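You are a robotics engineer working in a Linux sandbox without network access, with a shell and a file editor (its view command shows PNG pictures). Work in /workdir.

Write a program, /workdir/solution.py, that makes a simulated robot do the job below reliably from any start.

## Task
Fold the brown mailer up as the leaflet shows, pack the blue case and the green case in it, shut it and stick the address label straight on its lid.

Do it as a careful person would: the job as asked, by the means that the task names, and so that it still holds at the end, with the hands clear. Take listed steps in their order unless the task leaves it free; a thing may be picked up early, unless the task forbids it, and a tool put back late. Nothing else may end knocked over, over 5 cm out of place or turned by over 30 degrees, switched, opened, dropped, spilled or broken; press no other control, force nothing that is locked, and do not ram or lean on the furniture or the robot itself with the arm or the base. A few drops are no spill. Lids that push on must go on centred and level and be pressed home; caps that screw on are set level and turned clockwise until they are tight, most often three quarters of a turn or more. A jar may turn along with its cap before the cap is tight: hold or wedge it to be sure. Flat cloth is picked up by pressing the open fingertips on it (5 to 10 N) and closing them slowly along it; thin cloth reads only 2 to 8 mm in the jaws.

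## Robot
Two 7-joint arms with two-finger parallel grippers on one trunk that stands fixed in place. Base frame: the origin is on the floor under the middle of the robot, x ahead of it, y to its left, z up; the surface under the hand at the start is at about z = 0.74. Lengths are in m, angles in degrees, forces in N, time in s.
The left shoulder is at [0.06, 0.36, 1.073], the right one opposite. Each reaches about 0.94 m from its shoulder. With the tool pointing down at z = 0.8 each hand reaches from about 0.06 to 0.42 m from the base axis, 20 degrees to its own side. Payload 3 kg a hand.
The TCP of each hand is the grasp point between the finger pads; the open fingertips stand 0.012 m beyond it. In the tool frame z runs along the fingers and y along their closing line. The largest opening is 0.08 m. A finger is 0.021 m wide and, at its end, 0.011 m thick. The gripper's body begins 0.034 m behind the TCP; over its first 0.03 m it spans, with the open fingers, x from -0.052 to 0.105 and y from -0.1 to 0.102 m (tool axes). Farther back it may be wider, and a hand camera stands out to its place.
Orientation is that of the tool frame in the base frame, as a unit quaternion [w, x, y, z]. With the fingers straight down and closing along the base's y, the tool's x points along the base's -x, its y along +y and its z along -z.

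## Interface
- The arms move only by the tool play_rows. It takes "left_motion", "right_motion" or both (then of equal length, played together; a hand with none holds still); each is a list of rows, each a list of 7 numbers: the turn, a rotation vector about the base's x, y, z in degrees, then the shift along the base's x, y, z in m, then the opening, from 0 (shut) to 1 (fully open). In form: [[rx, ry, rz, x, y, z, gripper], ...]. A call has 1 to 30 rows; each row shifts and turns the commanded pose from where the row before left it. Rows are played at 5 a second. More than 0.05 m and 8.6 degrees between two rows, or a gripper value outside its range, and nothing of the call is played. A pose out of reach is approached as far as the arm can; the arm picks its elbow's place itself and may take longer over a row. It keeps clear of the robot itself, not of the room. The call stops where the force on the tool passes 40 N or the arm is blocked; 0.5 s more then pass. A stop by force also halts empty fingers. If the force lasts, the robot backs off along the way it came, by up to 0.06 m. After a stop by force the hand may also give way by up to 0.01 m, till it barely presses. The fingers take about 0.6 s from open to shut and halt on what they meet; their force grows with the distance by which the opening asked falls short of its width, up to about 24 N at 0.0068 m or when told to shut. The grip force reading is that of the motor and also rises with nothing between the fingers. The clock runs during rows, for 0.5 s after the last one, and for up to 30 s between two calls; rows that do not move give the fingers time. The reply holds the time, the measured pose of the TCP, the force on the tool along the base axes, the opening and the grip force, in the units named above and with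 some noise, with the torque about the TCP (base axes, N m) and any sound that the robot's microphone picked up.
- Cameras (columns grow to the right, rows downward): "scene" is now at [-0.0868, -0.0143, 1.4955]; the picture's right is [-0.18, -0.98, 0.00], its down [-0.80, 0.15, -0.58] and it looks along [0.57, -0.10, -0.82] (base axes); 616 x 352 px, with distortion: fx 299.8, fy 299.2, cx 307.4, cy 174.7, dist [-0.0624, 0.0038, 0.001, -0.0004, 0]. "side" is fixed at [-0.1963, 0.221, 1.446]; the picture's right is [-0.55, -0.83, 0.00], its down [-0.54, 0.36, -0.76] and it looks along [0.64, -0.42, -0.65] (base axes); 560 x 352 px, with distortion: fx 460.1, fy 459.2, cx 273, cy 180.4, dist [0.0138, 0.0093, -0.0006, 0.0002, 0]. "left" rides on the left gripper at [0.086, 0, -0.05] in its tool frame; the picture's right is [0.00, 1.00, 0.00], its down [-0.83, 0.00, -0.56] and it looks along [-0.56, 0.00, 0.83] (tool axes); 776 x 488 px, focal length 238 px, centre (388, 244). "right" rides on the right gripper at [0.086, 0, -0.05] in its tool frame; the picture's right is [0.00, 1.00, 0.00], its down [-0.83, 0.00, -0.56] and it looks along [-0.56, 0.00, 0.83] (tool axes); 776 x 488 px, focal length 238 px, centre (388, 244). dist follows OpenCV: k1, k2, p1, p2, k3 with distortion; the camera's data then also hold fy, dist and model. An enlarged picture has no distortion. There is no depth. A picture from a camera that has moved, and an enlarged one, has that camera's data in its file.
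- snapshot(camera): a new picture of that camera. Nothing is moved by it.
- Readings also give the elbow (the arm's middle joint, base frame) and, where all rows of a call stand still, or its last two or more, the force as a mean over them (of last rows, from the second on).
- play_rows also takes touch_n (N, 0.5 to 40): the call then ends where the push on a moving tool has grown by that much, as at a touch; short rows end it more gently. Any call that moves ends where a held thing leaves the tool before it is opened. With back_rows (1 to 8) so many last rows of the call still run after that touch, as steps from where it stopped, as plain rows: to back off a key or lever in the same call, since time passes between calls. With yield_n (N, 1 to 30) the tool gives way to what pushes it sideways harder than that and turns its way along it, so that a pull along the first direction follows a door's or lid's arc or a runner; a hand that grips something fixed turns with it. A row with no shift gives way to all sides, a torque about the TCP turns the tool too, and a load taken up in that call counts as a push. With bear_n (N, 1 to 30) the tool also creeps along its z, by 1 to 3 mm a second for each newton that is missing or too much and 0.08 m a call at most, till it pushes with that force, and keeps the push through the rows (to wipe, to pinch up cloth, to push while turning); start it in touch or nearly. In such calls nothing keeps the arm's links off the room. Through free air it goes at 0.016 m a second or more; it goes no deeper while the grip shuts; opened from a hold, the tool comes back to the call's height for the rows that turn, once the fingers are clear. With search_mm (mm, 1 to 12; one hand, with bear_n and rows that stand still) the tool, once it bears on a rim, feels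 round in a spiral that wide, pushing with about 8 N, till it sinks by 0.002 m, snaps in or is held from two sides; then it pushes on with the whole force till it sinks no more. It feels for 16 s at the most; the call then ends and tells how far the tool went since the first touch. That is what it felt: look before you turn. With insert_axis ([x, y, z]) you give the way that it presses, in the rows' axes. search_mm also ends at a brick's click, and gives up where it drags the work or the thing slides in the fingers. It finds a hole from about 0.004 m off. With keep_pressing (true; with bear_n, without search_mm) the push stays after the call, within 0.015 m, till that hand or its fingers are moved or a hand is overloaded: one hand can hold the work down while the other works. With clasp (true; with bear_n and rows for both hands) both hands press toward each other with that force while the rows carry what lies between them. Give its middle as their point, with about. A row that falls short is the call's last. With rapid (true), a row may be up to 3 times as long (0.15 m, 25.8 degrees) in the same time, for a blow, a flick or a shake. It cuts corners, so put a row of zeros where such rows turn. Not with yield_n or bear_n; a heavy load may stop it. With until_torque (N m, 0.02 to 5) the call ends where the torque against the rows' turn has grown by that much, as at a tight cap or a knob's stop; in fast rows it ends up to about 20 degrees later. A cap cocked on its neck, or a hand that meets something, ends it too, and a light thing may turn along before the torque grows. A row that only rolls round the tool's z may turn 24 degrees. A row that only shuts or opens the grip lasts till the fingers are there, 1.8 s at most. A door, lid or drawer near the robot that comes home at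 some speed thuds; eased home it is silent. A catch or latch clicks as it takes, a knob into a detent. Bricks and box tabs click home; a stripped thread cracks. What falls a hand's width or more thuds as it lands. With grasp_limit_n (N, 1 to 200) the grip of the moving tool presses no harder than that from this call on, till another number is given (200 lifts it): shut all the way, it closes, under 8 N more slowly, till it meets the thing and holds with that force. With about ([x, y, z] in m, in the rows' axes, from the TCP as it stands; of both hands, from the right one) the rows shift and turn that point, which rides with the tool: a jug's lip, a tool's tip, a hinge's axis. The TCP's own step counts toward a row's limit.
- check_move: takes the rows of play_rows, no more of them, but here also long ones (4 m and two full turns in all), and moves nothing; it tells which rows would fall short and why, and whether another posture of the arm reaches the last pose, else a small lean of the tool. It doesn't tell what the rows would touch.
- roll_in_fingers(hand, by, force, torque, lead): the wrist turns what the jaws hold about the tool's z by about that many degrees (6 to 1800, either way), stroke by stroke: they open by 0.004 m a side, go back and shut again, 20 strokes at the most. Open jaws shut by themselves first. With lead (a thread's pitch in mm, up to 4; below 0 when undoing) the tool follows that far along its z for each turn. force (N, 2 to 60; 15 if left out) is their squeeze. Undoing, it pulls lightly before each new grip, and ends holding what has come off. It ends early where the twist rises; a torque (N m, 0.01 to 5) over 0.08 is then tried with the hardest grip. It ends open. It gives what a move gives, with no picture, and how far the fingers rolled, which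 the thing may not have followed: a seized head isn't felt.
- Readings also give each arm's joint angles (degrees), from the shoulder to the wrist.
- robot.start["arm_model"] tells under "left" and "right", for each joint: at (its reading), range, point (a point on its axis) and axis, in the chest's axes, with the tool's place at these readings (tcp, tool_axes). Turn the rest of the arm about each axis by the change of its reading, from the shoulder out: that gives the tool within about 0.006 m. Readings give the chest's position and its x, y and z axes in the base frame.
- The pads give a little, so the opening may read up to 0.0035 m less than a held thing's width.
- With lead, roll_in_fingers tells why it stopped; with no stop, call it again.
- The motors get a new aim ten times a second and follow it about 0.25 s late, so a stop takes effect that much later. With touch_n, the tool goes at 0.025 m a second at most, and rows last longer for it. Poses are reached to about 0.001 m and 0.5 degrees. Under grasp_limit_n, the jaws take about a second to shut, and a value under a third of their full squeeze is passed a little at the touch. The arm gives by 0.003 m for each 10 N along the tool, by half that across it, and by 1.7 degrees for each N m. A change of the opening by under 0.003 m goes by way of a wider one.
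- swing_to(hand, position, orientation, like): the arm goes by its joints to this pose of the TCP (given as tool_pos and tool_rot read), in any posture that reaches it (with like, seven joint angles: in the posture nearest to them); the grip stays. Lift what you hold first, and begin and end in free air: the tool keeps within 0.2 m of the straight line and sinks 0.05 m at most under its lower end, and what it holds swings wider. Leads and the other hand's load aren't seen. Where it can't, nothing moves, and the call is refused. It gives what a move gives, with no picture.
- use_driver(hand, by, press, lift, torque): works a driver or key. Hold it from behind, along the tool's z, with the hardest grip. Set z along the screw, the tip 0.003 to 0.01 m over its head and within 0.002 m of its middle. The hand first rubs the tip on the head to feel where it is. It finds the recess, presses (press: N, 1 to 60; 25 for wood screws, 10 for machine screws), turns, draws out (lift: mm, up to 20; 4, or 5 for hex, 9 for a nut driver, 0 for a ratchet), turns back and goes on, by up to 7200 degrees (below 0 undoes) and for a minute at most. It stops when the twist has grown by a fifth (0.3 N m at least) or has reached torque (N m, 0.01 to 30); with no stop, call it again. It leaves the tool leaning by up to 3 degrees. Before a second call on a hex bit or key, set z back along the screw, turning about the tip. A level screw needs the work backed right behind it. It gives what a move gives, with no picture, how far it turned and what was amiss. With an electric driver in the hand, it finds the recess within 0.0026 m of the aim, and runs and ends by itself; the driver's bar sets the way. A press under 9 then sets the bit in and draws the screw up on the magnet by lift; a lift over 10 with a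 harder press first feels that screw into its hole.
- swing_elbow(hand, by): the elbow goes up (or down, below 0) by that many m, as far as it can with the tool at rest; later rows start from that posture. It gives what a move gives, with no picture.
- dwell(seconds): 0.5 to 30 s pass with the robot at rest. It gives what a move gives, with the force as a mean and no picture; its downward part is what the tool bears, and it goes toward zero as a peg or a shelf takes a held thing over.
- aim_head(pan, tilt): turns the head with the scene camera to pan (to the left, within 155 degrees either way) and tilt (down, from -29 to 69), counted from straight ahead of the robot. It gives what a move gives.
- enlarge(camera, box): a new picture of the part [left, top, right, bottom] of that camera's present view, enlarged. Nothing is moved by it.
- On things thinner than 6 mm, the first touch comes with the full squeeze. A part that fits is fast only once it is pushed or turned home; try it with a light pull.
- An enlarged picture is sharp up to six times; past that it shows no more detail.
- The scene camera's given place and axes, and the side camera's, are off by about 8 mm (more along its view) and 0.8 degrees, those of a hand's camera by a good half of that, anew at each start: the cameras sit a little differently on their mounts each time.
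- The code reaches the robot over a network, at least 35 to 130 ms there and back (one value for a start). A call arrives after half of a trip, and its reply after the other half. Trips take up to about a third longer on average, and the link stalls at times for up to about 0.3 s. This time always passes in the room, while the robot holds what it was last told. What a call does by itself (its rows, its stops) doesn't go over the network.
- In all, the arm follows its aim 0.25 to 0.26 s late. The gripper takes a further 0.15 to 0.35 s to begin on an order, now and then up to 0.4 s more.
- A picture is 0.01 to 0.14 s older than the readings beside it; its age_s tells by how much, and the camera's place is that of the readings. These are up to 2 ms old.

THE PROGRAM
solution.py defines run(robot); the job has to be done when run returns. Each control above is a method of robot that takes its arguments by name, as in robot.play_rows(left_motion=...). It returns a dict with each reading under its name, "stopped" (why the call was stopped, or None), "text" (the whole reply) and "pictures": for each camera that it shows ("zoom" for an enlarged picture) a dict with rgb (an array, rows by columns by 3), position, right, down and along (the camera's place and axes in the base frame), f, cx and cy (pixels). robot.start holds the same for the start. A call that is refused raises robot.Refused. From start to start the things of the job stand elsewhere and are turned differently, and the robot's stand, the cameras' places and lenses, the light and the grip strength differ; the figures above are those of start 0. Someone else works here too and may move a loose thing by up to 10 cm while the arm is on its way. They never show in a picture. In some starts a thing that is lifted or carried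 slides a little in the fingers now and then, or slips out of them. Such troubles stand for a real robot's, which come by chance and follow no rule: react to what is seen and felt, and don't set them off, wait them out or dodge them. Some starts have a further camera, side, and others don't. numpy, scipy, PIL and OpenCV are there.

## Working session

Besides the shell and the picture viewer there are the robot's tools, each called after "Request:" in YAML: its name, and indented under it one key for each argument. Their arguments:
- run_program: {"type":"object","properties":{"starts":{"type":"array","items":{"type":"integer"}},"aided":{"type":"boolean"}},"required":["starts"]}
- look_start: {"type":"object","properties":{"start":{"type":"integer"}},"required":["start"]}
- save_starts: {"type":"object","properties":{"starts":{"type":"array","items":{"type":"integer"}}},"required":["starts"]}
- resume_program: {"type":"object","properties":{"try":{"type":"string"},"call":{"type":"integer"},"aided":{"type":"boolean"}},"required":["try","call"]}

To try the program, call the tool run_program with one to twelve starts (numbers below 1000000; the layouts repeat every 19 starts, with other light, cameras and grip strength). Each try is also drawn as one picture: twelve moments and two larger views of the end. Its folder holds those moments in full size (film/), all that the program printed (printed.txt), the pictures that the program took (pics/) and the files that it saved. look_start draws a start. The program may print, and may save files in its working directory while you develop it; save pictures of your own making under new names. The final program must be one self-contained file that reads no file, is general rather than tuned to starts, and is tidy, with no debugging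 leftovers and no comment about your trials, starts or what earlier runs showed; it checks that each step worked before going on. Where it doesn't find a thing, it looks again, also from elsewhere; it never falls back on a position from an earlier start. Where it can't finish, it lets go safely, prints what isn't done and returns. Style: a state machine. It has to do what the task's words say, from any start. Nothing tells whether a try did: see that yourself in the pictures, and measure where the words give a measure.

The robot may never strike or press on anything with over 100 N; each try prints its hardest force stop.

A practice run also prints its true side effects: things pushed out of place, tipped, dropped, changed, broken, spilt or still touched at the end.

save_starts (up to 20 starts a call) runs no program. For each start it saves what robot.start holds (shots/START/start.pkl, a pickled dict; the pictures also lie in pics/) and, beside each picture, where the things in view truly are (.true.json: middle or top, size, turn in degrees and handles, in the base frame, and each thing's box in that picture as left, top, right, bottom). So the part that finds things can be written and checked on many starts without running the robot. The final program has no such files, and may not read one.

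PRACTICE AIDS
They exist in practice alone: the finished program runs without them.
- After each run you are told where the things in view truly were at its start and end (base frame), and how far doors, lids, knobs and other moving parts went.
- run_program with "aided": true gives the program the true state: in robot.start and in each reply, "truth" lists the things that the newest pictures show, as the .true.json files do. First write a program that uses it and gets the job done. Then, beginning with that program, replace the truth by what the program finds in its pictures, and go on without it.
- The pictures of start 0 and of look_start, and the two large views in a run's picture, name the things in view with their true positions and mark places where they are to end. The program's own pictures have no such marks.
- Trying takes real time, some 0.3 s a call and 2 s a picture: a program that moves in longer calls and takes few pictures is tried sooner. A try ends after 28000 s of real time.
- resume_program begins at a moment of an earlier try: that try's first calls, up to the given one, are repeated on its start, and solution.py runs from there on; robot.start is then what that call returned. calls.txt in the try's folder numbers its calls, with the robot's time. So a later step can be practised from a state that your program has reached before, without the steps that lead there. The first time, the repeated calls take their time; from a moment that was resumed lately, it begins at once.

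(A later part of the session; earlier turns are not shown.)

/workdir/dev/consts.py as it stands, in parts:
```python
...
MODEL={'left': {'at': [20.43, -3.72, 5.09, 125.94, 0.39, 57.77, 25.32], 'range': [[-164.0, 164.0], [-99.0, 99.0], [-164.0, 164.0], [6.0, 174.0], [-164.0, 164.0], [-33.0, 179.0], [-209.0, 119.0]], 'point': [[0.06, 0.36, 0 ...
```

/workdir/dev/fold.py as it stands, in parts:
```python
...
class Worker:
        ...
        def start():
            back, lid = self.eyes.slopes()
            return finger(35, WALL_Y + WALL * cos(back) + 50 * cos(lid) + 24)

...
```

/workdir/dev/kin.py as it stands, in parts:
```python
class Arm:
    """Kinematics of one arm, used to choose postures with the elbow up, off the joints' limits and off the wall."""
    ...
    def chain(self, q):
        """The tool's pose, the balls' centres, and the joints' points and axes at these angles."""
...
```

View /workdir/runs/063_start16/film.png

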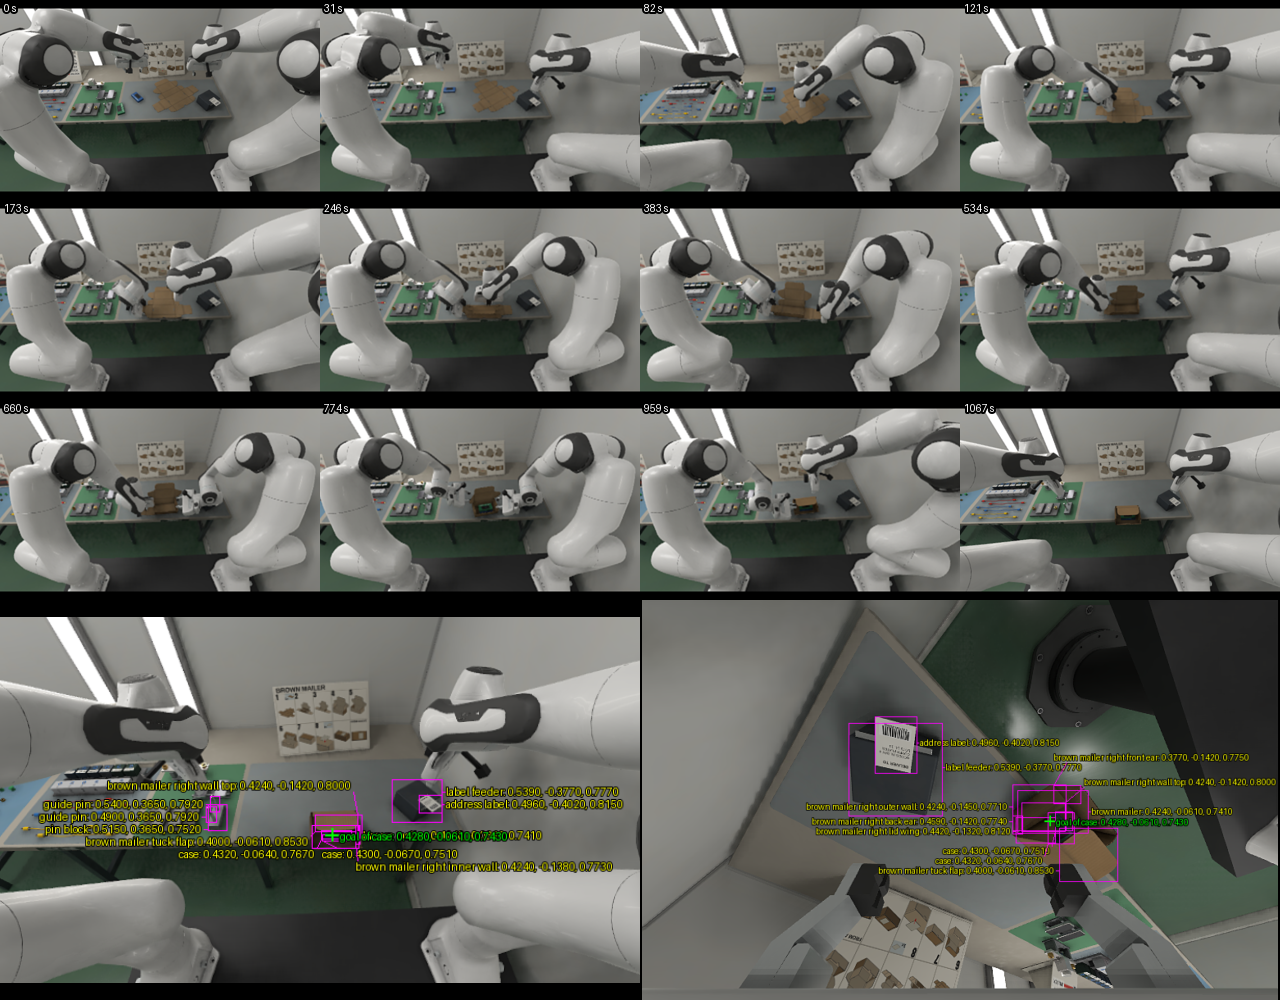

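```bash
cd /workdir/runs; sed -n '/===== LEFT_FLAP/,$p' 059_start16/log.txt | head -24 | cut -c1-200;  sed -n '/===== LEFT_FLAP/,/===== LEFT_WALL/p' 063_start16/log.txt | grep -v -E "rise|swing|draw_off"| cut -c1-200; sed -n '/===== TUCK call/,$p' 063_start16/log.txt | head -64 | cut -c1-220
```

```text
===== LEFT_FLAP call 610
611 t833 rise:445<fly_over:449 L p[-163   13  252] F[0 0 0] w43.7
612 t836 swing:226<fly_over:450 L p[-194   -1  251] F[ 0 -1  0] w43.7 q[  9  -7  16 140   9  46  18]
613 t838 travel:454<raise_flap:523 L p[-192    1   54] F[2 0 0] w43.7
   look 487 -44 yaw -90.0 tilt 0 fw=71 bw=71 lid=4 lfe=94 lbe=94 rfe=91 rbe=91 row=91 rwt=94 riw=86 stale: lid tuck lfe lbe llw
617 t839 raise_flap:525<raise_side:1119 L p[-191   -3   31] F[1 0 0] w43.7
618 t841 land:480<raise_flap:526 L p[-194   -1   18] F[0 0 0] w43.7
619 t843 bear:434<land:481 L p[-193    1   16] F[ 0 -1  4] w43.3
620 t844 raise_flap:528<raise_side:1119 L p[-193    1   16] F[0 0 0] w43.6
621 t846 bear:434<raise_flap:531 L p[-186    0   15] F[ 0  1 -1] w43.6
622 t848 bear:434<raise_flap:531 L p[-186   -1   15] F[-2  1  0] w43.9
623 t849 bear:434<raise_flap:534 L p[-185    0   14] F[-2 -2  5] w43.7
624 t851 bear:434<raise_flap:535 L p[-185    0   14] F[-5 -2  5] w44.3
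625 t854 raise_flap:542<raise_side:1119 L p[-181   -1   42] F[0 0 1] w43.6
626 t857 raise_flap:547<raise_side:1119 L p[-131    0   72] F[1 0 0] w43.6
627 t858 raise_flap:548<raise_side:1119 L p[-167   -2   88] F[ 0  0 -1] w43.6
   look 487 -45 yaw -90.0 tilt 0 fw=71 bw=71 lid=4 lfe=94 lbe=94 llw=7 rfe=91 rbe=91 row=91 rwt=94 riw=86 stale: bw lid tuck lfe lbe
631 t860 draw_off:476<recover:983 L p[-168    0   88] F[ 0 -1 -2] w51.5
632 t862 draw_off:476<recover:983 L p[-171    0  138] F[ 1  0 -1] w51.5
633 t863 draw_off:476<recover:983 L p[-171    1  169] F[0 0 0] w51.5
===== LEFT_FLAP call 633
634 t865 rise:445<fly_over:449 L p[-170    1  252] F[1 1 0] w43.6
635 t867 swing:226<fly_over:450 L p[-193    1  252] F[ 1 -1  0] w43.6 q[ 12  -7  13 140   9  45  19]
636 t869 travel:454<raise_flap:523 L p[-195   -1   56] F[ 0  0 -1] w43.6
===== LEFT_FLAP call 465
468 t612 travel:457<raise_flap:549 L p[-222    1   51] F[-1  0  0] w0.0
   look 501 -52 yaw -84.7 tilt 0 fw=71 bw=84 lid=4 lfe=94 lbe=90 llw=9 rfe=90 rbe=90 row=90 rwt=94 riw=85 rlw=4 stale: tuck lfe lbe low llw
472 t614 raise_flap:551<raise_side:1165 L p[-222    0   27] F[ 0 -1  0] w0.0
473 t615 land:483<raise_flap:552 L p[-221    0   15] F[0 0 0] w0.0
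474 t617 bear:437<land:484 L p[-222   -1   12] F[-1 -1  5] w0.0
475 t618 raise_flap:554<raise_side:1165 L p[-222   -1   12] F[-1  0  0] w0.0
476 t620 bear:437<raise_flap:557 L p[-217    0   13] F[-2  0  0] w0.0
477 t622 bear:437<raise_flap:557 L p[-217    0   13] F[-3  0  0] w0.0
478 t624 bear:437<raise_flap:560 L p[-217    0   13] F[-5  0  4] w0.0
479 t625 bear:437<raise_flap:561 L p[-217    0   13] F[-3  0  3] w0.0
480 t629 raise_flap:568<raise_side:1165 L p[-203   -1   40] F[0 0 0] w0.0
481 t632 raise_flap:573<raise_side:1165 L p[-156    2   72] F[-7 -1  2] w0.0
482 t633 raise_flap:574<raise_side:1165 L p[-190   -1   85] F[ 0  0 -1] w0.0
   look 504 -53 yaw -86.7 tilt 0 fw=71 bw=84 lid=4 lfe=94 lbe=90 llw=9 rfe=90 rbe=90 row=90 rwt=95 riw=85 rlw=3 stale: tuck lfe lbe low llw
STALE left outer wall
===== LEFT_FLAP call 489
492 t645 travel:457<raise_flap:549 L p[-184    0   54] F[-1 -1  0] w60.3
   look 504 -53 yaw -86.7 tilt 0 fw=71 bw=84 lid=4 lfe=94 lbe=90 llw=9 rfe=90 rbe=90 row=90 rwt=95 riw=85 rlw=3 stale: bw lid tuck lfe llw
496 t646 raise_flap:551<raise_side:1165 L p[-185    1   32] F[-1  0  0] w60.3
497 t648 land:483<raise_flap:552 L p[-186    0   18] F[0 0 0] w60.3
498 t650 bear:437<land:484 L p[-185    0   15] F[-2 -2  3] w60.4
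499 t651 raise_flap:554<raise_side:1165 L p[-185    0   15] F[ 0  0 -1] w60.3
500 t653 bear:437<raise_flap:557 L p[-180    0   16] F[ 0  0 -1] w60.3
501 t655 bear:437<raise_flap:557 L p[-177    0   14] F[-4  1  0] w60.7
502 t657 bear:437<raise_flap:557 L p[-177    0   14] F[-4  1  0] w60.7
503 t658 bear:437<raise_flap:560 L p[-177    0   14] F[-4  0  5] w60.7
504 t660 bear:437<raise_flap:561 L p[-177    0   14] F[-4  0  2] w60.7
505 t663 raise_flap:568<raise_side:1165 L p[-172    1   43] F[-4 -1  0] w60.7
506 t666 raise_flap:573<raise_side:1165 L p[-121    0   72] F[-1 -1  1] w60.5
507 t668 raise_flap:574<raise_side:1165 L p[-159   -1   89] F[ 0  0 -1] w60.2
   look 504 -54 yaw -86.9 tilt 0 fw=71 bw=84 lid=4 lfe=94 lbe=90 lwt=10 liw=24 rfe=90 rbe=90 row=90 rwt=94 riw=85 stale: fw bw lid tuck lfe
===== LEFT_WALL call 510
===== TUCK call 642
643 t825 let_go:536<hold:500 L p[-118  -35   97] F[0 0 1] w20.1
644 t827 rise:448<fly_over:452 L p[-117  -37  249] F[ 0  1 -1] w0.0
645 t829 swing:226<fly_over:453 L p[-81 -35 251] F[0 0 0] w0.0 q[  4   1  22 144 104  61  35]
   look 495 -54 yaw -87.0 tilt 0 fw=71 bw=85 lfe=89 lbe=89 low=90 lwt=94 liw=85 llw=101 rfe=89 rbe=89 row=90 rwt=94 riw=85 rlw=95 stale: fw lfe lbe low liw
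649 t830 hold:504<steady:1042 L p[-119  -33  254] F[ 0  0 -1] w0.0
650 t831 hold:505<steady:1042 L p[-118  -34  100] F[-1  0  0] w0.0
   look 495 -54 yaw -87.0 tilt 0 fw=71 bw=85 lfe=89 lbe=89 low=90 lwt=94 liw=86 llw=101 rfe=89 rbe=89 row=90 rwt=94 riw=85 rlw=95 stale: fw bw lid tuck rfe
654 t832 hold:507<steady:1042 L p[-79 -33  90] F[0 0 0] w0.0
655 t834 land:483<hold:509 L p[-80 -35  77] F[0 0 0] w0.0
656 t836 bear:437<land:484 L p[-79 -34  71] F[ 1 -1  5] w0.0
657 t837 bear:437<hold:510 L p[-79 -34  71] F[ 1 -1 12] w0.0
658 t839 bear:437<hold:511 L p[-79 -34  71] F[-2 -3 24] w0.0
660 t840 rise:448<fly_over:452 R p[150  43 252] F[1 0 0] w80.0
661 t844 swing:226<fly_over:453 R p[ 35  62 253] F[0 0 0] w80.0 q[ -2  10  32 120  -7  52 -60]
662 t845 travel:457<crease_tuck:795 R p[ 36  61 237] F[0 0 0] w80.0
   look 496 -54 yaw -87.0 tilt 0 fw=71 bw=85 lfe=90 lbe=90 low=90 lwt=94 liw=86 llw=101 rfe=89 rbe=89 row=90 rwt=94 riw=85 rlw=95 stale: rfe rbe row rwt riw
666 t847 crease_tuck:797<crease_tuck:1202 R p[ 34  61 187] F[ 0 -1  0] w80.0
667 t849 pinch:590<crease_tuck:798 R p[ 35  62 187] F[ 0  1 -1] w2.0
668 t853 crease_tuck:800<crease_tuck:1202 R p[ 30  86 143] F[ -6 -12  -2] w2.6
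669 t855 crease_tuck:801<crease_tuck:1202 R p[ 35  54 181] F[-1  0  0] w2.3
670 t857 crease_tuck:802<crease_tuck:1202 R p[ 34  53 182] F[-1  1  0] w36.2
671 t858 crease_tuck:803<crease_tuck:1202 R p[ 34  26 217] F[ 0 -1  0] w36.2
   look 502 -55 yaw -86.0 tilt 1 fw=71 bw=84 lid=-12 tuck=52 lfe=90 lbe=89 low=89 lwt=94 liw=86 llw=101 rfe=89 rbe=89 row=90 rwt=94 riw=85 rlw=95 stale: rfe rbe row rwt riw
===== SHUT call 674
675 t860 rise:448<fly_over:452 R p[ 36  20 257] F[0 0 0] w52.1
676 t864 swing:226<fly_over:453 R p[ 36  56 252] F[0 0 0] w52.1 q[-16  32  50  97 -12  84 -56]
677 t864 travel:457<tip_lid:822 R p[ 36  57 242] F[1 0 0] w52.1
   look 501 -54 yaw -86.0 tilt 1 fw=71 bw=84 lid=-12 tuck=52 lfe=90 lbe=89 low=90 lwt=95 liw=86 llw=101 rfe=89 rbe=89 row=90 rwt=94 riw=85 rlw=95 stale: rfe rbe row rwt riw
681 t866 tip_lid:826<shut:1207 R p[ 36 104 176] F[0 0 0] w52.1
682 t870 tip_lid:827<shut:1207 R p[ 36  17 143] F[0 1 1] w52.0
683 t872 tip_lid:828<shut:1207 R p[ 36  16 136] F[ 1 -1  3] w52.2
684 t874 tip_lid:829<shut:1207 R p[ 35   8 126] F[ 0 -5  6] w31.5
685 t875 let_go:536<shut:1208 L p[-121  -39   94] F[1 0 0] w0.0
686 t878 tuck_in:834<shut:1209 R p[ 37 -15  98] F[ 1 -2  2] w31.0
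687 t880 tuck_in:835<shut:1209 R p[ 35 -20  84] F[1 0 1] w31.1
688 t884 tuck_in:836<shut:1209 R p[ 36 -24  91] F[ 1  8 20] w52.7
689 t887 bear:437<tuck_in:837 R p[ 36 -30  91] F[0 2 6] w52.2
690 t888 tuck_in:838<shut:1209 R p[ 37 -31 101] F[0 1 1] w52.2
691 t889 tuck_in:839<shut:1209 R p[ 36 -30 162] F[1 0 0] w52.1
   look 497 -54 yaw -90.0 tilt 0 fw=71 bw=84 lid=48 tuck=55 lfe=89 lbe=89 low=89 lwt=89 liw=90 llw=101 rfe=89 rbe=89 row=90 rwt=90 riw=85 rlw=94 stale: fw bw rbe row riw
STALE front wall
STALE back wall
697 t891 draw_off:479<recover:1024 L p[-118  -44   94] F[ 0  0 -1] w8.0
698 t893 draw_off:479<recover:1024 L p[-166  -44  107] F[ 0  0 -1] w8.0
699 t894 draw_off:479<recover:1024 L p[-167  -45  137] F[0 0 0] w8.0
700 t896 draw_off:479<recover:1024 R p[ 38 -24 162] F[0 0 0] w60.1
701 t897 draw_off:479<recover:1024 R p[ 39 -13 210] F[-1  0  0] w60.1
702 t899 draw_off:479<recover:1024 R p[ 37 -14 241] F[0 0 0] w60.1
===== SHUT call 702
703 t901 rise:448<fly_over:452 L p[-165  -45  250] F[1 1 0] w0.0
704 t903 swing:226<fly_over:453 L p[-81 -33 253] F[1 0 0] w0.0 q[  3   3  21 142 100  63  36]
   look 497 -54 yaw -90.0 tilt 0 fw=71 bw=84 lid=48 tuck=55 lfe=89 lbe=89 low=89 lwt=89 liw=90 llw=101 rfe=89 rbe=89 row=89 rwt=90 riw=90 rlw=94 stale: fw bw lbe low liw
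708 t904 hold:504<steady:1042 L p[-118  -34  252] F[0 0 0] w0.0
709 t905 hold:505<steady:1042 L p[-117  -32  101] F[0 0 0] w0.0
   look 497 -54 yaw -90.0 tilt 0 fw=54 bw=84 lid=48 tuck=55 lfe=89 lbe=89 low=89 lwt=89 liw=90 llw=101 rfe=89 rbe=89 row=89 rwt=90 riw=90 rlw=94 stale: rfe rbe row rwt riw
713 t907 hold:507<steady:1042 L p[-79 -33  91] F[0 0 0] w0.0
714 t908 land:483<hold:509 L p[-82 -34  76] F[0 0 1] w0.0
715 t910 bear:437<land:484 L p[-80 -33  73] F[2 0 3] w0.0
716 t911 bear:437<hold:510 L p[-80 -33  73] F[ 0 -1 13] w0.0
717 t913 bear:437<hold:511 L p[-79 -33  72] F[ 0 -4 25] w0.0
718 t914 rise:448<fly_over:452 R p[ 39 -15 253] F[0 0 0] w52.0
719 t917 swing:226<fly_over:453 R p[ 35  56 252] F[0 0 1] w52.0 q[-20  31  53 100 -11  82 -53]
720 t918 travel:457<tip_lid:822 R p[ 35  55 243] F[ 0 -1  1] w52.0
```

```bash
cd /workdir/runs; ls -d 05* 06*; for r in 060_start0 062_start8; do echo == $r; tail -25 $r/printed.txt | cut -c1-220; done; grep -i -h "square" 05[3-7]*/printed.txt | head -20 | cut -c1-250
```

```text
050_start8
051_start8
052_start8
053_start8
054_start8
055_start8
056_start12
056_start5
056_start8
057_start12
057_start3
057_start5
057_start8
058_start0
058_start16
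058_start6
058_start8
059_start0
059_start16
059_start6
059_start8
060_start0
061_start16
062_start8
063_start16
063_start4
063_start6
063_start8
== 060_start0
  File "<frozen runpy>", line 88, in _run_code
  File "solution.py", line 1269, in run
    first=tweak(job)
  File "solution.py", line 1316, in tweak
    i=feel(L,SIDE_FLAP,'pad',4,FRONT,44); peek(L,'A0',K); rise(L,i,4,63,HS); peek(L,'A as is',K); off(L,i)
  File "solution.py", line 1287, in feel
    w.approach(beside().raised(60),beside(),beside().raised(L).shifted(inward*L*MM))
    ~~~~~~~~~~^^^^^^^^^^^^^^^^^^^^^^^^^^^^^^^^^^^^^^^^^^^^^^^^^^^^^^^^^^^^^^^^^^^^^^
  File "solution.py", line 461, in approach
    self.travel(pose, *later)
    ~~~~~~~~~~~^^^^^^^^^^^^^^
  File "solution.py", line 454, in travel
    self.move(pose)
    ~~~~~~~~~^^^^^^
  File "solution.py", line 431, in move
    self.hands.move(self.hand, *path, **options)
    ~~~~~~~~~~~~~~~^^^^^^^^^^^^^^^^^^^^^^^^^^^^^
  File "solution.py", line 202, in move
    self.move_both({hand: path}, **options)
    ~~~~~~~~~~~~~~^^^^^^^^^^^^^^^^^^^^^^^^^
  File "solution.py", line 199, in move_both
    raise Trouble(f"the {' and '.join(paths)} hand was stopped: {stopped}")
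<run_path>.Trouble: the left hand was stopped: out of reach
== 062_start8
T30 #16 [  8.  210.7  40.9] F [ 1.7  2.4 -0.4] w60.6 tuck=0.9 lid=4.4 bw=4.6 box [ 0 -1] 0 t0
T45 #18 [  9.  207.2  56.2] F [1.3 2.3 0.4] w60.5 tuck=2.0 lid=6.7 bw=7.0 box [ 0 -1] 0 t1
T in 6 #20 [  9.8 204.7  60. ] F [2.  8.8 1.8] w60.9 tuck=3.3 lid=7.9 bw=6.9 box [ 0 -3] -1 t0
T in 12 #22 [ 11.4 200.1  63.4] F [ 4.  11.6  3. ] w61.7 tuck=7.8 lid=11.3 bw=4.3 box [ 0 -4] -1 t0
T in 20 #24 [  7.5 187.2  59.1] F [-0.3 -0.8  0. ] w60.0 tuck=-0.1 lid=-0.4 bw=0.3 box [ 0 -6] -2 t0
T in 30 #26 [  6.9 176.3  61.2] F [ 0.1 -0.5 -0.6] w60.0 tuck=-0.1 lid=-0.4 bw=0.3 box [ 0 -6] -2 t0
T in 40 #28 [  6.9 165.   61.4] F [ 0.1 -0.2 -0.7] w60.0 lid=-0.4 tuck=-0.1 bw=0.3 box [ 0 -6] -2 t0
T end #30 [  7.1 218.3  86.5] F [ 0.2 -0.1  0.2] w60.0 tuck=-0.1 lid=-0.4 bw=0.3 box [ 0 -5] -1 t0
SQUARED t=314 rwt=-1 row=-0 riw=1 rbe=65 llw=-1 rfe=86 lbe=89 lwt=82 low=89 liw=98 rlw=0 site [ 476. -110.  740.] -97.3
SQUARED t=325 rwt=-1 row=-0 riw=1 rbe=65 rfe=86 lfe=89 rlw=0 lwt=82 low=90 liw=98 bw=75 site [ 483. -110.  740.] -99.8
SQUARED t=322 rwt=0 row=-0 riw=1 rbe=64 rfe=86 llw=-1 lbe=89 rlw=0 lwt=81 low=89 liw=98 site [ 475. -112.  740.] -96.9
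SQUARED t=331 rwt=-0 row=-0 riw=1 rfe=86 rbe=64 lfe=89 rlw=0 lwt=81 low=90 liw=98 fw=90 site [ 480. -111.  740.] -98.7
SQUARED t=325 rwt=-0 riw=1 row=-0 rbe=65 rfe=86 llw=-1 lbe=89 rlw=0 lwt=82 low=89 liw=98 site [ 463. -106.  740.] -92.2
SQUARED t=333 rwt=-1 riw=1 row=-0 rbe=65 rfe=86 rlw=0 lfe=89 lwt=82 low=90 liw=98 fw=90 site [ 467. -106.  740.] -93.2
```

```bash
cd /workdir/runs; python - <<'E'
import pickle
for r in ['063_start16','063_start8','059_start0','059_start16','059_start6']:
    L=pickle.load(open(r+'/looks.pkl','rb'))['looks']; print(r)
    for k in('front wall','back wall'):
        print('  ',k[0],' '.join('%s@%.0f:%.0f'%(l['state'][0]+l['state'].split('_')[-1][0],l['reply']['clock'],l['angles'][k]) for l in L if k in l['fresh'] and l['angles'][k]>50 and l['kind']=='mailer'))
E
sed -n '/===== FRONT_WALL/,/===== RIGHT_EARS/p' 063_start16/log.txt | tail -12 | cut -c1-200;  sed -n '/===== BACK_WALL/,/===== FRONT_WALL/p' 063_start16/log.txt | tail -9 | cut -c1-200
```

```text
063_start16
   f FW@331:82 RE@340:82 LE@537:73 LE@561:72 LE@572:72 LE@575:72 LE@583:72 LE@593:71 LF@612:71 LF@633:71 LF@645:71 LW@675:71 PP@724:71 PP@734:71 PP@753:71 PP@762:71 LW@770:71 LW@788:71 RW@794:71 RW@810:71 RW@823:71 TT@845:71 TT@858:71 SS@864:71 SS@905:54 SS@918:55 SS@955:54 SS@958:54 SS@970:55 SS@1010:51 SS@1023:52
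   b BW@233:71 BW@241:71 BW@252:82 FW@266:82 FW@282:75 FW@284:75 FW@295:75 FW@300:75 FW@302:75 FW@319:75 FW@331:75 RW@457:88 RW@464:88 LE@537:88 LE@542:88 LE@561:88 LE@575:86 LE@593:85 LF@612:84 LF@633:84 LW@675:84 PP@724:85 PP@734:84 PP@753:84 PP@762:84 LW@770:84 LW@788:85 RW@794:85 RW@810:85 RW@823:85 TT@829:85 TT@845:85 TT@858:84 SS@864:84 SS@905:84 SS@918:84 SS@958:82 SS@970:82 SS@1008:71 SS@1010:71 SS@1023:71
063_start8
   f FW@313:82 RE@323:82
   b BW@215:72 BW@222:72 BW@234:83 FW@249:83 FW@264:71 FW@266:71 FW@276:71 FW@282:71 FW@284:71 FW@301:71 FW@313:71
059_start0
   f FW@399:82 RE@408:82 RE@438:82 RE@448:81 RE@453:81 RE@456:81 RE@471:81 RE@513:81 RE@524:81 RE@529:81 RE@532:81 LE@646:81 LE@654:81 LE@659:81 LE@679:82 LE@692:83 LE@703:84 LF@712:84 LF@734:84 LF@744:84 LF@765:84 LF@775:84 LF@796:84 LF@806:84 LF@826:84
   b BW@303:71 BW@310:71 BW@321:123 FW@354:74 FW@355:74 FW@365:74 FW@370:74 FW@372:74 FW@388:74 FW@399:74 RE@438:73 RE@448:72 RE@453:72 RE@456:72 RE@513:82 RE@524:80 RE@529:80 RE@532:80 LE@646:68 LE@654:68 LE@679:68 LE@692:68 LF@712:71 LF@744:71 LF@775:71 LF@806:71
059_start16
   f FW@313:82 RE@322:82 RE@360:82 RE@366:82 RE@368:82 RE@384:82 LE@752:73 LE@767:73 LE@768:73 LE@778:73 LE@784:73 LE@804:72 LE@819:72 LF@838:71 LF@858:71 LF@869:71 LF@889:71 LF@899:71 LF@921:71 LF@931:71 LF@955:71
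   b BW@231:71 BW@238:71 BW@249:82 FW@264:82 FW@279:70 FW@284:70 FW@287:70 FW@301:70 FW@313:70 RE@350:70 RE@366:69 RE@368:69 RW@470:69 LE@767:68 LE@768:68 LE@778:68 LE@784:68 LE@804:68 LE@819:68 LF@838:71 LF@869:71 LF@899:71 LF@931:71
059_start6
   f FW@321:81 RE@330:81 RE@359:81 RE@371:81 RE@372:81 RE@381:81 RE@387:81 RE@390:81 RE@406:81 RE@450:81 RE@460:81 RE@465:81 RE@468:81 RW@594:80 RW@661:81 RW@729:80
   b BW@234:71 BW@242:71 BW@253:82 FW@268:82 FW@284:75 FW@290:75 FW@293:75 FW@309:75 FW@321:75 RE@359:74 RE@371:72 RE@372:72 RE@381:72 RE@387:72 RE@390:72 RE@450:82 RE@460:80 RE@465:80 RE@468:80
245 t310 bear:437<hold:511 L p[-143   -2   17] F[ 1 -6 24] w68.5
246 t312 rise:448<fly_over:452 R p[379 -16 283] F[-1  0 -1] w9.4
247 t317 swing:226<fly_over:453 R p[  32 -119  251] F[0 0 0] w9.4 q[ 33  -7  20 140  -7  42  64]
248 t319 travel:457<crease_wall:618 R p[  33 -117   63] F[-1  0  0] w9.4
   look 488 34 yaw -96.4 tilt 0 fw=36 bw=75 lid=5 lbe=-7 rbe=-6 stale: lid tuck rbe riw rlw
252 t322 crease_wall:621<stand_front_wall:1152 R p[ 32 -70  52] F[-1 -3  0] w9.5
253 t325 crease_wall:622<stand_front_wall:1152 R p[ 33 -23  40] F[ 3 -4  8] w9.4
254 t326 bear:437<crease_wall:623 R p[ 32 -22  38] F[ 3 -2 13] w9.4
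255 t328 bear:437<crease_wall:624 R p[ 32 -21  34] F[ 5  1 23] w9.4
256 t331 crease_wall:625<stand_front_wall:1152 R p[  33 -118   57] F[ 0 -1  0] w9.4
   look 491 34 yaw -95.9 tilt 0 fw=82 bw=75 lid=5 lfe=-8 lbe=-7 rfe=-8 rbe=-6 stale: lid tuck rbe riw rlw
===== RIGHT_EARS call 259
189 t241 travel:457<crease_wall:618 R p[ 31 146  53] F[0 0 0] w9.9
   look 492 -42 yaw -92.0 tilt 0 fw=36 bw=71 lid=5 stale: fw rfe row rwt riw
193 t243 crease_wall:621<stand_back_wall:1146 R p[33 73 50] F[0 1 0] w9.9
194 t246 crease_wall:622<stand_back_wall:1146 R p[32 27 41] F[ 1  3 11] w9.9
195 t248 bear:437<crease_wall:623 R p[33 26 38] F[ 1  0 13] w9.8
196 t249 bear:437<crease_wall:624 R p[32 27 35] F[ 2 -3 25] w9.8
197 t252 crease_wall:625<stand_back_wall:1146 R p[ 34 149  51] F[-1  0  1] w9.6
   look 492 -42 yaw -92.0 tilt 0 fw=36 bw=82 lid=5 lbe=-6 rbe=-6 stale: fw rfe row rwt riw
===== FRONT_WALL call 200
```

```bash
cd /workdir/dev; cat kin.py; sed -n 1,91p stub.py | cut -c1-260
```

```text
class Arm:
    """Kinematics of one arm, used to choose postures with the elbow up, off the joints' limits and off the wall."""

    EASY = np.radians([0, 0, 15, 110, 0, 70, -45])
    WEIGHTS = vec(0.15, 0.1, 0.3, 0, 0.2, 0.1, 0.1)
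    MARGINS = np.radians([25, 25, 25, 15, 25, 25, 25])
    WALL_MARGIN = 0.06

    def __init__(self, hand, model, reply):
        self.wall = -np.inf
        chest, axes = np.array(reply["chest position"]), np.array(reply["chest axes"]).T
        self.at = np.radians(model["at"])
        self.low, self.high = np.radians(model["range"]).T
        self.points = chest + np.array(model["point"]) @ axes.T
        self.axes = np.array([unit(axes @ axis) for axis in model["axis"]])
        self.tcp = chest + axes @ model["tcp"]
        self.tool = Rotation.from_matrix(axes @ np.array(model["tool_axes"]).T).as_matrix()
        self.cover(1 if hand == "right" else -1)

    def cover(self, side):
        """Covers the arm with balls; each is moved by the joints before its link."""
        points, axes = self.points, self.axes
        wrist = points[5] - axes[5] * ((points[5] - points[4]) @ axes[5])
        forearm = axes[4] * np.sign(axes[4] @ (wrist - points[3]))
        bulge = axes[5] * side

        def tool(*at):
            return self.tcp + self.tool @ at

        rods = [(2, points[1], points[2], 0.06), (3, points[3] - 0.06 * axes[3], points[3] + 0.06 * axes[3], 0.06),
                (4, wrist - 0.33 * forearm, wrist - 0.2 * forearm, 0.06), (5, wrist - 0.2 * forearm + 0.07 * bulge, wrist + 0.085 * bulge, 0.045),
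                (5, wrist + 0.06 * bulge, wrist, 0.052), (6, wrist, tool(0, 0, -0.21), 0.052), (7, tool(0, 0, -0.25), tool(0, 0, -0.13), 0.045),
                (7, tool(0, -0.078, -0.07), tool(0, 0.078, -0.07), 0.035), (7, tool(-0.038, 0, -0.065), tool(0.095, 0, -0.067), 0.02)]
        self.links = np.repeat([link for link, *_ in rods], 7)
        self.centres = np.vstack([np.linspace(a, b, 7) for _, a, b, _ in rods])
        self.radii = np.repeat([radius for *_, radius in rods], 7)

    def chain(self, q):
        """The tool's pose, the balls' centres, and the joints' points and axes at these angles."""
        turns, shifts = [np.eye(3)], [np.zeros(3)]
        for point, step in zip(self.points, Rotation.from_rotvec(self.axes * (q - self.at)[:, None]).as_matrix()):
            shifts.append(shifts[-1] + turns[-1] @ (point - step @ point))
            turns.append(turns[-1] @ step)
        turns, shifts = np.array(turns), np.array(shifts)
        return (Pose(turns[7] @ self.tcp + shifts[7], turns[7] @ self.tool, 0),
                np.einsum("nij,nj->ni", turns[self.links], self.centres) + shifts[self.links],
                np.einsum("nij,nj->ni", turns[:7], self.points) + shifts[:7], np.einsum("nij,nj->ni", turns[:7], self.axes))

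    def balls(self, q):
        return self.chain(q)[1]

    def discomfort(self, q, balls):
        """How far a posture is from the easy one, and how near to the joints' limits and to the wall."""
        return (self.WEIGHTS * (q - self.EASY), 3 * np.maximum(0, self.MARGINS - np.minimum(q - self.low, self.high - q)),
                15 * np.maximum(0, self.wall + self.WALL_MARGIN + self.radii - balls[:, 1]) * (self.links < 7))

    def strain(self, q):
        return np.sum(np.concatenate(self.discomfort(q, self.balls(q))) ** 2)

    def solve(self, pose, seed):
        """A comfortable posture near `seed` that reaches the pose, or None."""
        moved = np.arange(7) < self.links[:, None]

        def residuals(q):
            tool, balls, _, _ = self.chain(q)
            return np.concatenate([(tool.p - pose.p) * 300, np.radians(turn_between(pose.R, tool.R)) * 60, [q[2] - seed[2]], *self.discomfort(q, balls)])

        def slopes(q):
            tool, balls, points, axes = self.chain(q)
            _, crowded, walled = self.discomfort(q, balls)
            sideways = np.cross(axes, balls[:, None] - points)[..., 1] * moved * (walled > 0)[:, None]
            return np.vstack([np.cross(axes, tool.p - points).T * 300, axes.T * 60, np.eye(7)[2], np.diag(self.WEIGHTS),
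                              3 * np.diag((crowded > 0) * np.sign(2 * q - self.low - self.high)), -15 * sideways])

        fit = least_squares(residuals, np.clip(seed, self.low + 0.07, self.high - 0.07), slopes,
                            bounds=(self.low + 0.06, self.high - 0.06), max_nfev=40, ftol=1e-3)
        return fit.x if np.linalg.norm(fit.fun[:6]) < 0.5 else None

    def follow(self, q, path):
        """The postures on the way from pose to pose with the least motion, or None if the arm can't follow."""
        way = [q]
        for pose in path:
            for _ in range(60):
                tool, _, points, axes = self.chain(way[-1])
                error = np.r_[pose.p - tool.p, np.radians(turn_between(tool.R, pose.R)) / 4]
                size = np.linalg.norm(error)
                if size < 2 * MM:
                    break
                slopes = np.vstack([np.cross(axes, tool.p - points).T, axes.T / 4])
                way.append(np.clip(way[-1] + np.linalg.pinv(slopes) @ error * min(1, 0.025 / size), self.low + 0.05, self.high - 0.05))
            else:
                return None
        return way

    def postures(self, path):
        """The postures in which to begin a path, each after the worst strain on the way, the best first."""
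        found = []
        for key in {1, len(path) // 2, len(path) - 1} if len(path) > 1 else {0}:
            for elbow, twist, roll in ((0, 0, -140), (-10, 0, -45), (30, 0, -45), (0, 0, 60), (10, 110, -45), (10, -70, -140)):
                q = self.solve(path[key], np.radians([20, 20, elbow, 110, twist, 55, roll]))
                before = q is not None and self.follow(q, path[:key][::-1])
                after = before and self.follow(q, path[key + 1:])
                if after:
                    found.append((max(self.strain(passed) for passed in before + after), before[-1]))
        return sorted(found, key=lambda posture: posture[0])

    def effort(self, path):
        return min((strain for strain, _ in self.postures(path)), default=np.inf)

    def wall_gap(self, q):
        return ((self.balls(q)[:, 1] - self.radii).min() - self.wall) / MM

    def gap(self, q, other, other_q):
        """The least distance to the other arm, in mm."""
        return (np.linalg.norm(self.balls(q)[:, None] - other.balls(other_q), axis=2) - self.radii[:, None] - other.radii).min() / MM
"""kinematic dry run of the whole job: python stub.py layouts"""
import pickle,sys,io,contextlib,multiprocessing as mp,traceback
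from lay import things
for f in('core.py','kin.py','shape.py','fold.py','job.py','consts.py'): exec(compile(open('/workdir/dev/'+f).read(),f,'exec'))
def caller():
    fr=sys._getframe(2); out=[]
    while fr: out.append(fr.f_code.co_name); fr=fr.f_back
    return out
class R:
    class Refused(Exception): pass
    def __init__(s,k):
        s.start=st=dict(pickle.load(open(f'/workdir/shots/{k}/start.pkl','rb'))); st['arm_model']=MODEL; s.s=dict(st,text='',stopped=None); s.A={h:Arm(h,MODEL[h],st) for h in HANDS}; s.notes={}; s.t=0
        s.q={h:np.radians(st[h+'_joint angles']) for h in HANDS}; s.P={h:s.A[h].chain(s.q[h])[0] for h in HANDS}; s.w={h:.08 for h in HANDS}; s.wall=LAYOUTS[k][1]-.015; s.A['right'].wall=s.wall; s.out()
    def out(s):
        for h in HANDS:
            q=Rotation.from_matrix(s.P[h].R).as_quat(); s.s.update({h+'_tool_pos':s.P[h].p,h+'_tool_rot':[q[3],*q[:3]],h+'_gripper_width':s.w[h],h+'_joint angles':np.degrees(s.q[h]),h+'_force':[0,0,24*(getattr(s,'keep',0)==h)]})
        return dict(s.s)
    def note(s,what,v,h):
        c=caller(); n=[x for x in c if x in vars(Worker) and x not in('move','bear','land','carry','travel','approach','fly_over') or x=='drag']; k=(G.state[:8],h[0],n[0] if n else '',what)
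        if V and k not in s.notes and what!='q4':
            fr=sys._getframe(1); ls=[]
            while fr: ls+=['%s:%d'%(fr.f_code.co_name,fr.f_lineno)]*(fr.f_code.co_filename=='fold.py' and fr.f_code.co_name!='move'); fr=fr.f_back
            G.v.append('     ! %s %s %s q%s p%s'%(k,round(v),ls[:3],np.degrees(s.q[h]).round().astype(int),(s.P[h].p*1000).round().astype(int)))
        s.notes[k]=min(s.notes.get(k,999),v)
    def check(s,h):
        o=HANDS[h=='left']; g=s.A[h].gap(s.q[h],s.A[o],s.q[o]); w=s.A[h].wall_gap(s.q[h]); q4=np.degrees(s.q[h][3])
        if g<12: s.note('gap',g,h)
        if w<3: s.note('wall',w,h)
        if q4>166: s.note('q4',-q4,h)
    def play_rows(s,**k):
        c=caller(); s.s['text']='click' if 'latch_side' in c else ''
        for h in HANDS:
            rows=k.get(h+'_motion',[]); assert len(rows)<=30
            if rows: s.t+=(.2*len(rows)+.6)/(1+('left_motion' in k and 'right_motion' in k))
            if rows and getattr(s,'keep',0)==h: s.keep=0
            if rows and k.get('keep_pressing'): s.keep=h
            for r in rows:
                assert np.linalg.norm(r[:3])<=8.6 and np.linalg.norm(r[3:6])<=0.05 and 0<=r[6]<=1,r
                s.P[h]=Pose(s.P[h].p+r[3:6],Rotation.from_rotvec(r[:3],degrees=True).as_matrix()@s.P[h].R,0); s.w[h]=max(r[6]*.08,.051 if {'take_case','carry'}&set(c) else .002)
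                q=s.A[h].follow(s.q[h],[s.P[h]])
                if q is None: s.note('REACH',0,h)
                else: s.q[h]=q[-1]
                s.check(h)
        return s.out()
    def swing_to(s,hand,position,orientation,like):
        s.t+=3; a=s.q[hand]
        if G.state.startswith(V): G.v.append('   %s %s swing %s'%(G.state,hand,np.degrees(np.radians(like)).round().astype(int)))
        for q in np.linspace(a,np.radians(like),10): s.q[hand]=q; s.check(hand)
        if abs(a-s.q[hand])[:6].max()>np.radians(130): s.note('bigswing',-np.degrees(abs(a-s.q[hand]).max()),hand)
        s.P[hand]=Pose(vec(*position),Rotation.from_quat([*orientation[1:],orientation[0]]).as_matrix(),0); return s.out()
class G: state=''
V=tuple(sys.argv[2].split(',')) if len(sys.argv)>2 else ()
class Eyes:
    def __init__(s,r,h):
        T=things(G.k); g=lambda n:[Site(vec(*t['c'][:2],TABLE),t['yaw']) for t in T if t['name']==n]
        s.site=g('brown mailer')[0]; s.cases=dict(zip(CASES,g('case'))); s.label=g('address label')[0]; G.E=s; s.n=0
        s.angles=type('A',(),{'__getitem__':lambda _,k:(95 if 'expect' in caller() or 'raise_side' in caller() else 30 if k=='tuck flap' else 0)})()
    def check_mailer(s): s.n+=1
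    def slopes(s): return 84,92
    def survey(s): return *LAYOUTS[G.k][:2],s.label
    def find_case(s,c): G.c=c; return s.cases[c]
    def check_packed(s,c): pass
    def find_label(s): return s.label
    def find_stuck_label(s): return Site(s.site.point((19,0,0)),s.site.yaw)
_drag=drag
def drag(hands,eyes,places,shift,by):
    _drag(hands,eyes,places,shift,by); m=eyes.site.point(MIDDLE)+shift*.73; yaw=eyes.site.yaw+by*.73; eyes.site=Site(m-Site(m*0,yaw).point(MIDDLE),yaw)
_park=Worker.park_case
def park(s,place,o): _park(s,place,o); G.E.cases[G.c]=place
Worker.park_case=park
_sw=Hands.swing
def sw(s,hand,*path):
    try: return _sw(s,hand,*path)
    except Trouble:
        a=s.arms[hand]; o=HANDS[hand=='left']; P=a.postures(list(path)); G.v.append('   NOWAY %s %s now %s'%(hand,[p.p.round(3) for p in path],np.degrees(s.joints(hand)).round())+''.join('\n      %.1f %s gap %.0f wall %.0f'%(c,np.degrees(q).round(),a.gap(q,s.a
Hands.swing=sw
def one(k):
    G.k=k; G.v=[]; r=R(k); o=io.StringIO()
    with contextlib.redirect_stdout(o):
        try:
            job=Job(r)
            def told(st,f):
                def g(): G.state=st.name; return f()
                return g
            job.steps={k:told(k,f) for k,f in job.steps.items()}; job.run()
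        except KeyboardInterrupt: print('NOWAY',G.state,G.v[-1])
        except Exception: traceback.print_exc(file=o)
    if V: return '\n'.join([str(k)]+G.v)
    return '%d t%.0f looks %d %s  %s'%(k,r.t,G.E.n,o.getvalue().strip()[:600].replace('The mailer is folded, packed, shut and labelled.','ok'),'; '.join('%s %.0f'%(' '.join(a),abs(v) if a[3] in('q4','bigswing') else v) for a,v in r.notes.items()))
with mp.Pool(2) as p:
    for s in p.imap(one,eval(sys.argv[1])): print(s,flush=True)
```

```bash
cd /workdir/dev; cat > /tmp/q.py <<'E'
import pickle,sys,json
sys.path.insert(0,'/workdir/dev')
for f in('core.py','kin.py','shape.py','consts.py'): exec(open('/workdir/dev/'+f).read())
np.set_printoptions(precision=0,suppress=True,linewidth=200)
st=pickle.load(open('/workdir/shots/16/start.pkl','rb'))
A=Arm('left',MODEL['left'],st)
P,b,_,_=A.chain(np.radians([7,45,7,108,87,60,30]))
print(P.p*1000)
for pin in([.49,.365],[.54,.365]):
    pts=np.array([[*pin,z] for z in np.linspace(.74,.844,12)])
    d=np.linalg.norm(b[:,None]-pts,axis=2).min(1)-A.radii; i=d.argmin(); print(pin,d[i]*1000,A.links[i],b[i]*1000)
z=b[:,2]-A.radii; 
for l in(4,5,6,7): m=A.links==l; i=np.where(m)[0][z[m].argmin()]; print(l,b[i]*1000,z[i]*1000)
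seen={}
import glob
for f in glob.glob('/workdir/shots/16/pics/*.true.json'):
    J=json.load(open(f)); J=J if isinstance(J,list) else J.get('things',J)
    for t in J:
        c=t.get('centre') or t.get('top')
        if c and c[1]>.28 and c[1]<.7: seen[(t['name'],tuple(c))]=t.get('size')
for k,v in sorted(seen.items(),key=lambda kv:kv[0][1][1]): print(k,v)
E
python /tmp/q.py
```

```text
[619.  77. 784.]
[0.49, 0.365] 101.76278693025685 7 [620. 308. 882.]
[0.54, 0.365] 60.19202720864736 7 [620. 308. 882.]
4 [ 489.  272. 1112.] 1052.3599618685719
5 [576. 239. 935.] 883.1578168540619
6 [620. 271. 866.] 814.1215143090425
7 [619. 152. 775.] 754.6815786976239
('guide pin', (0.54, 0.365, 0.792)) [0.012, 0.012, 0.094]
('small black plate', (0.655, 0.375, 0.76)) [0.046, 0.092, 0.008]
```

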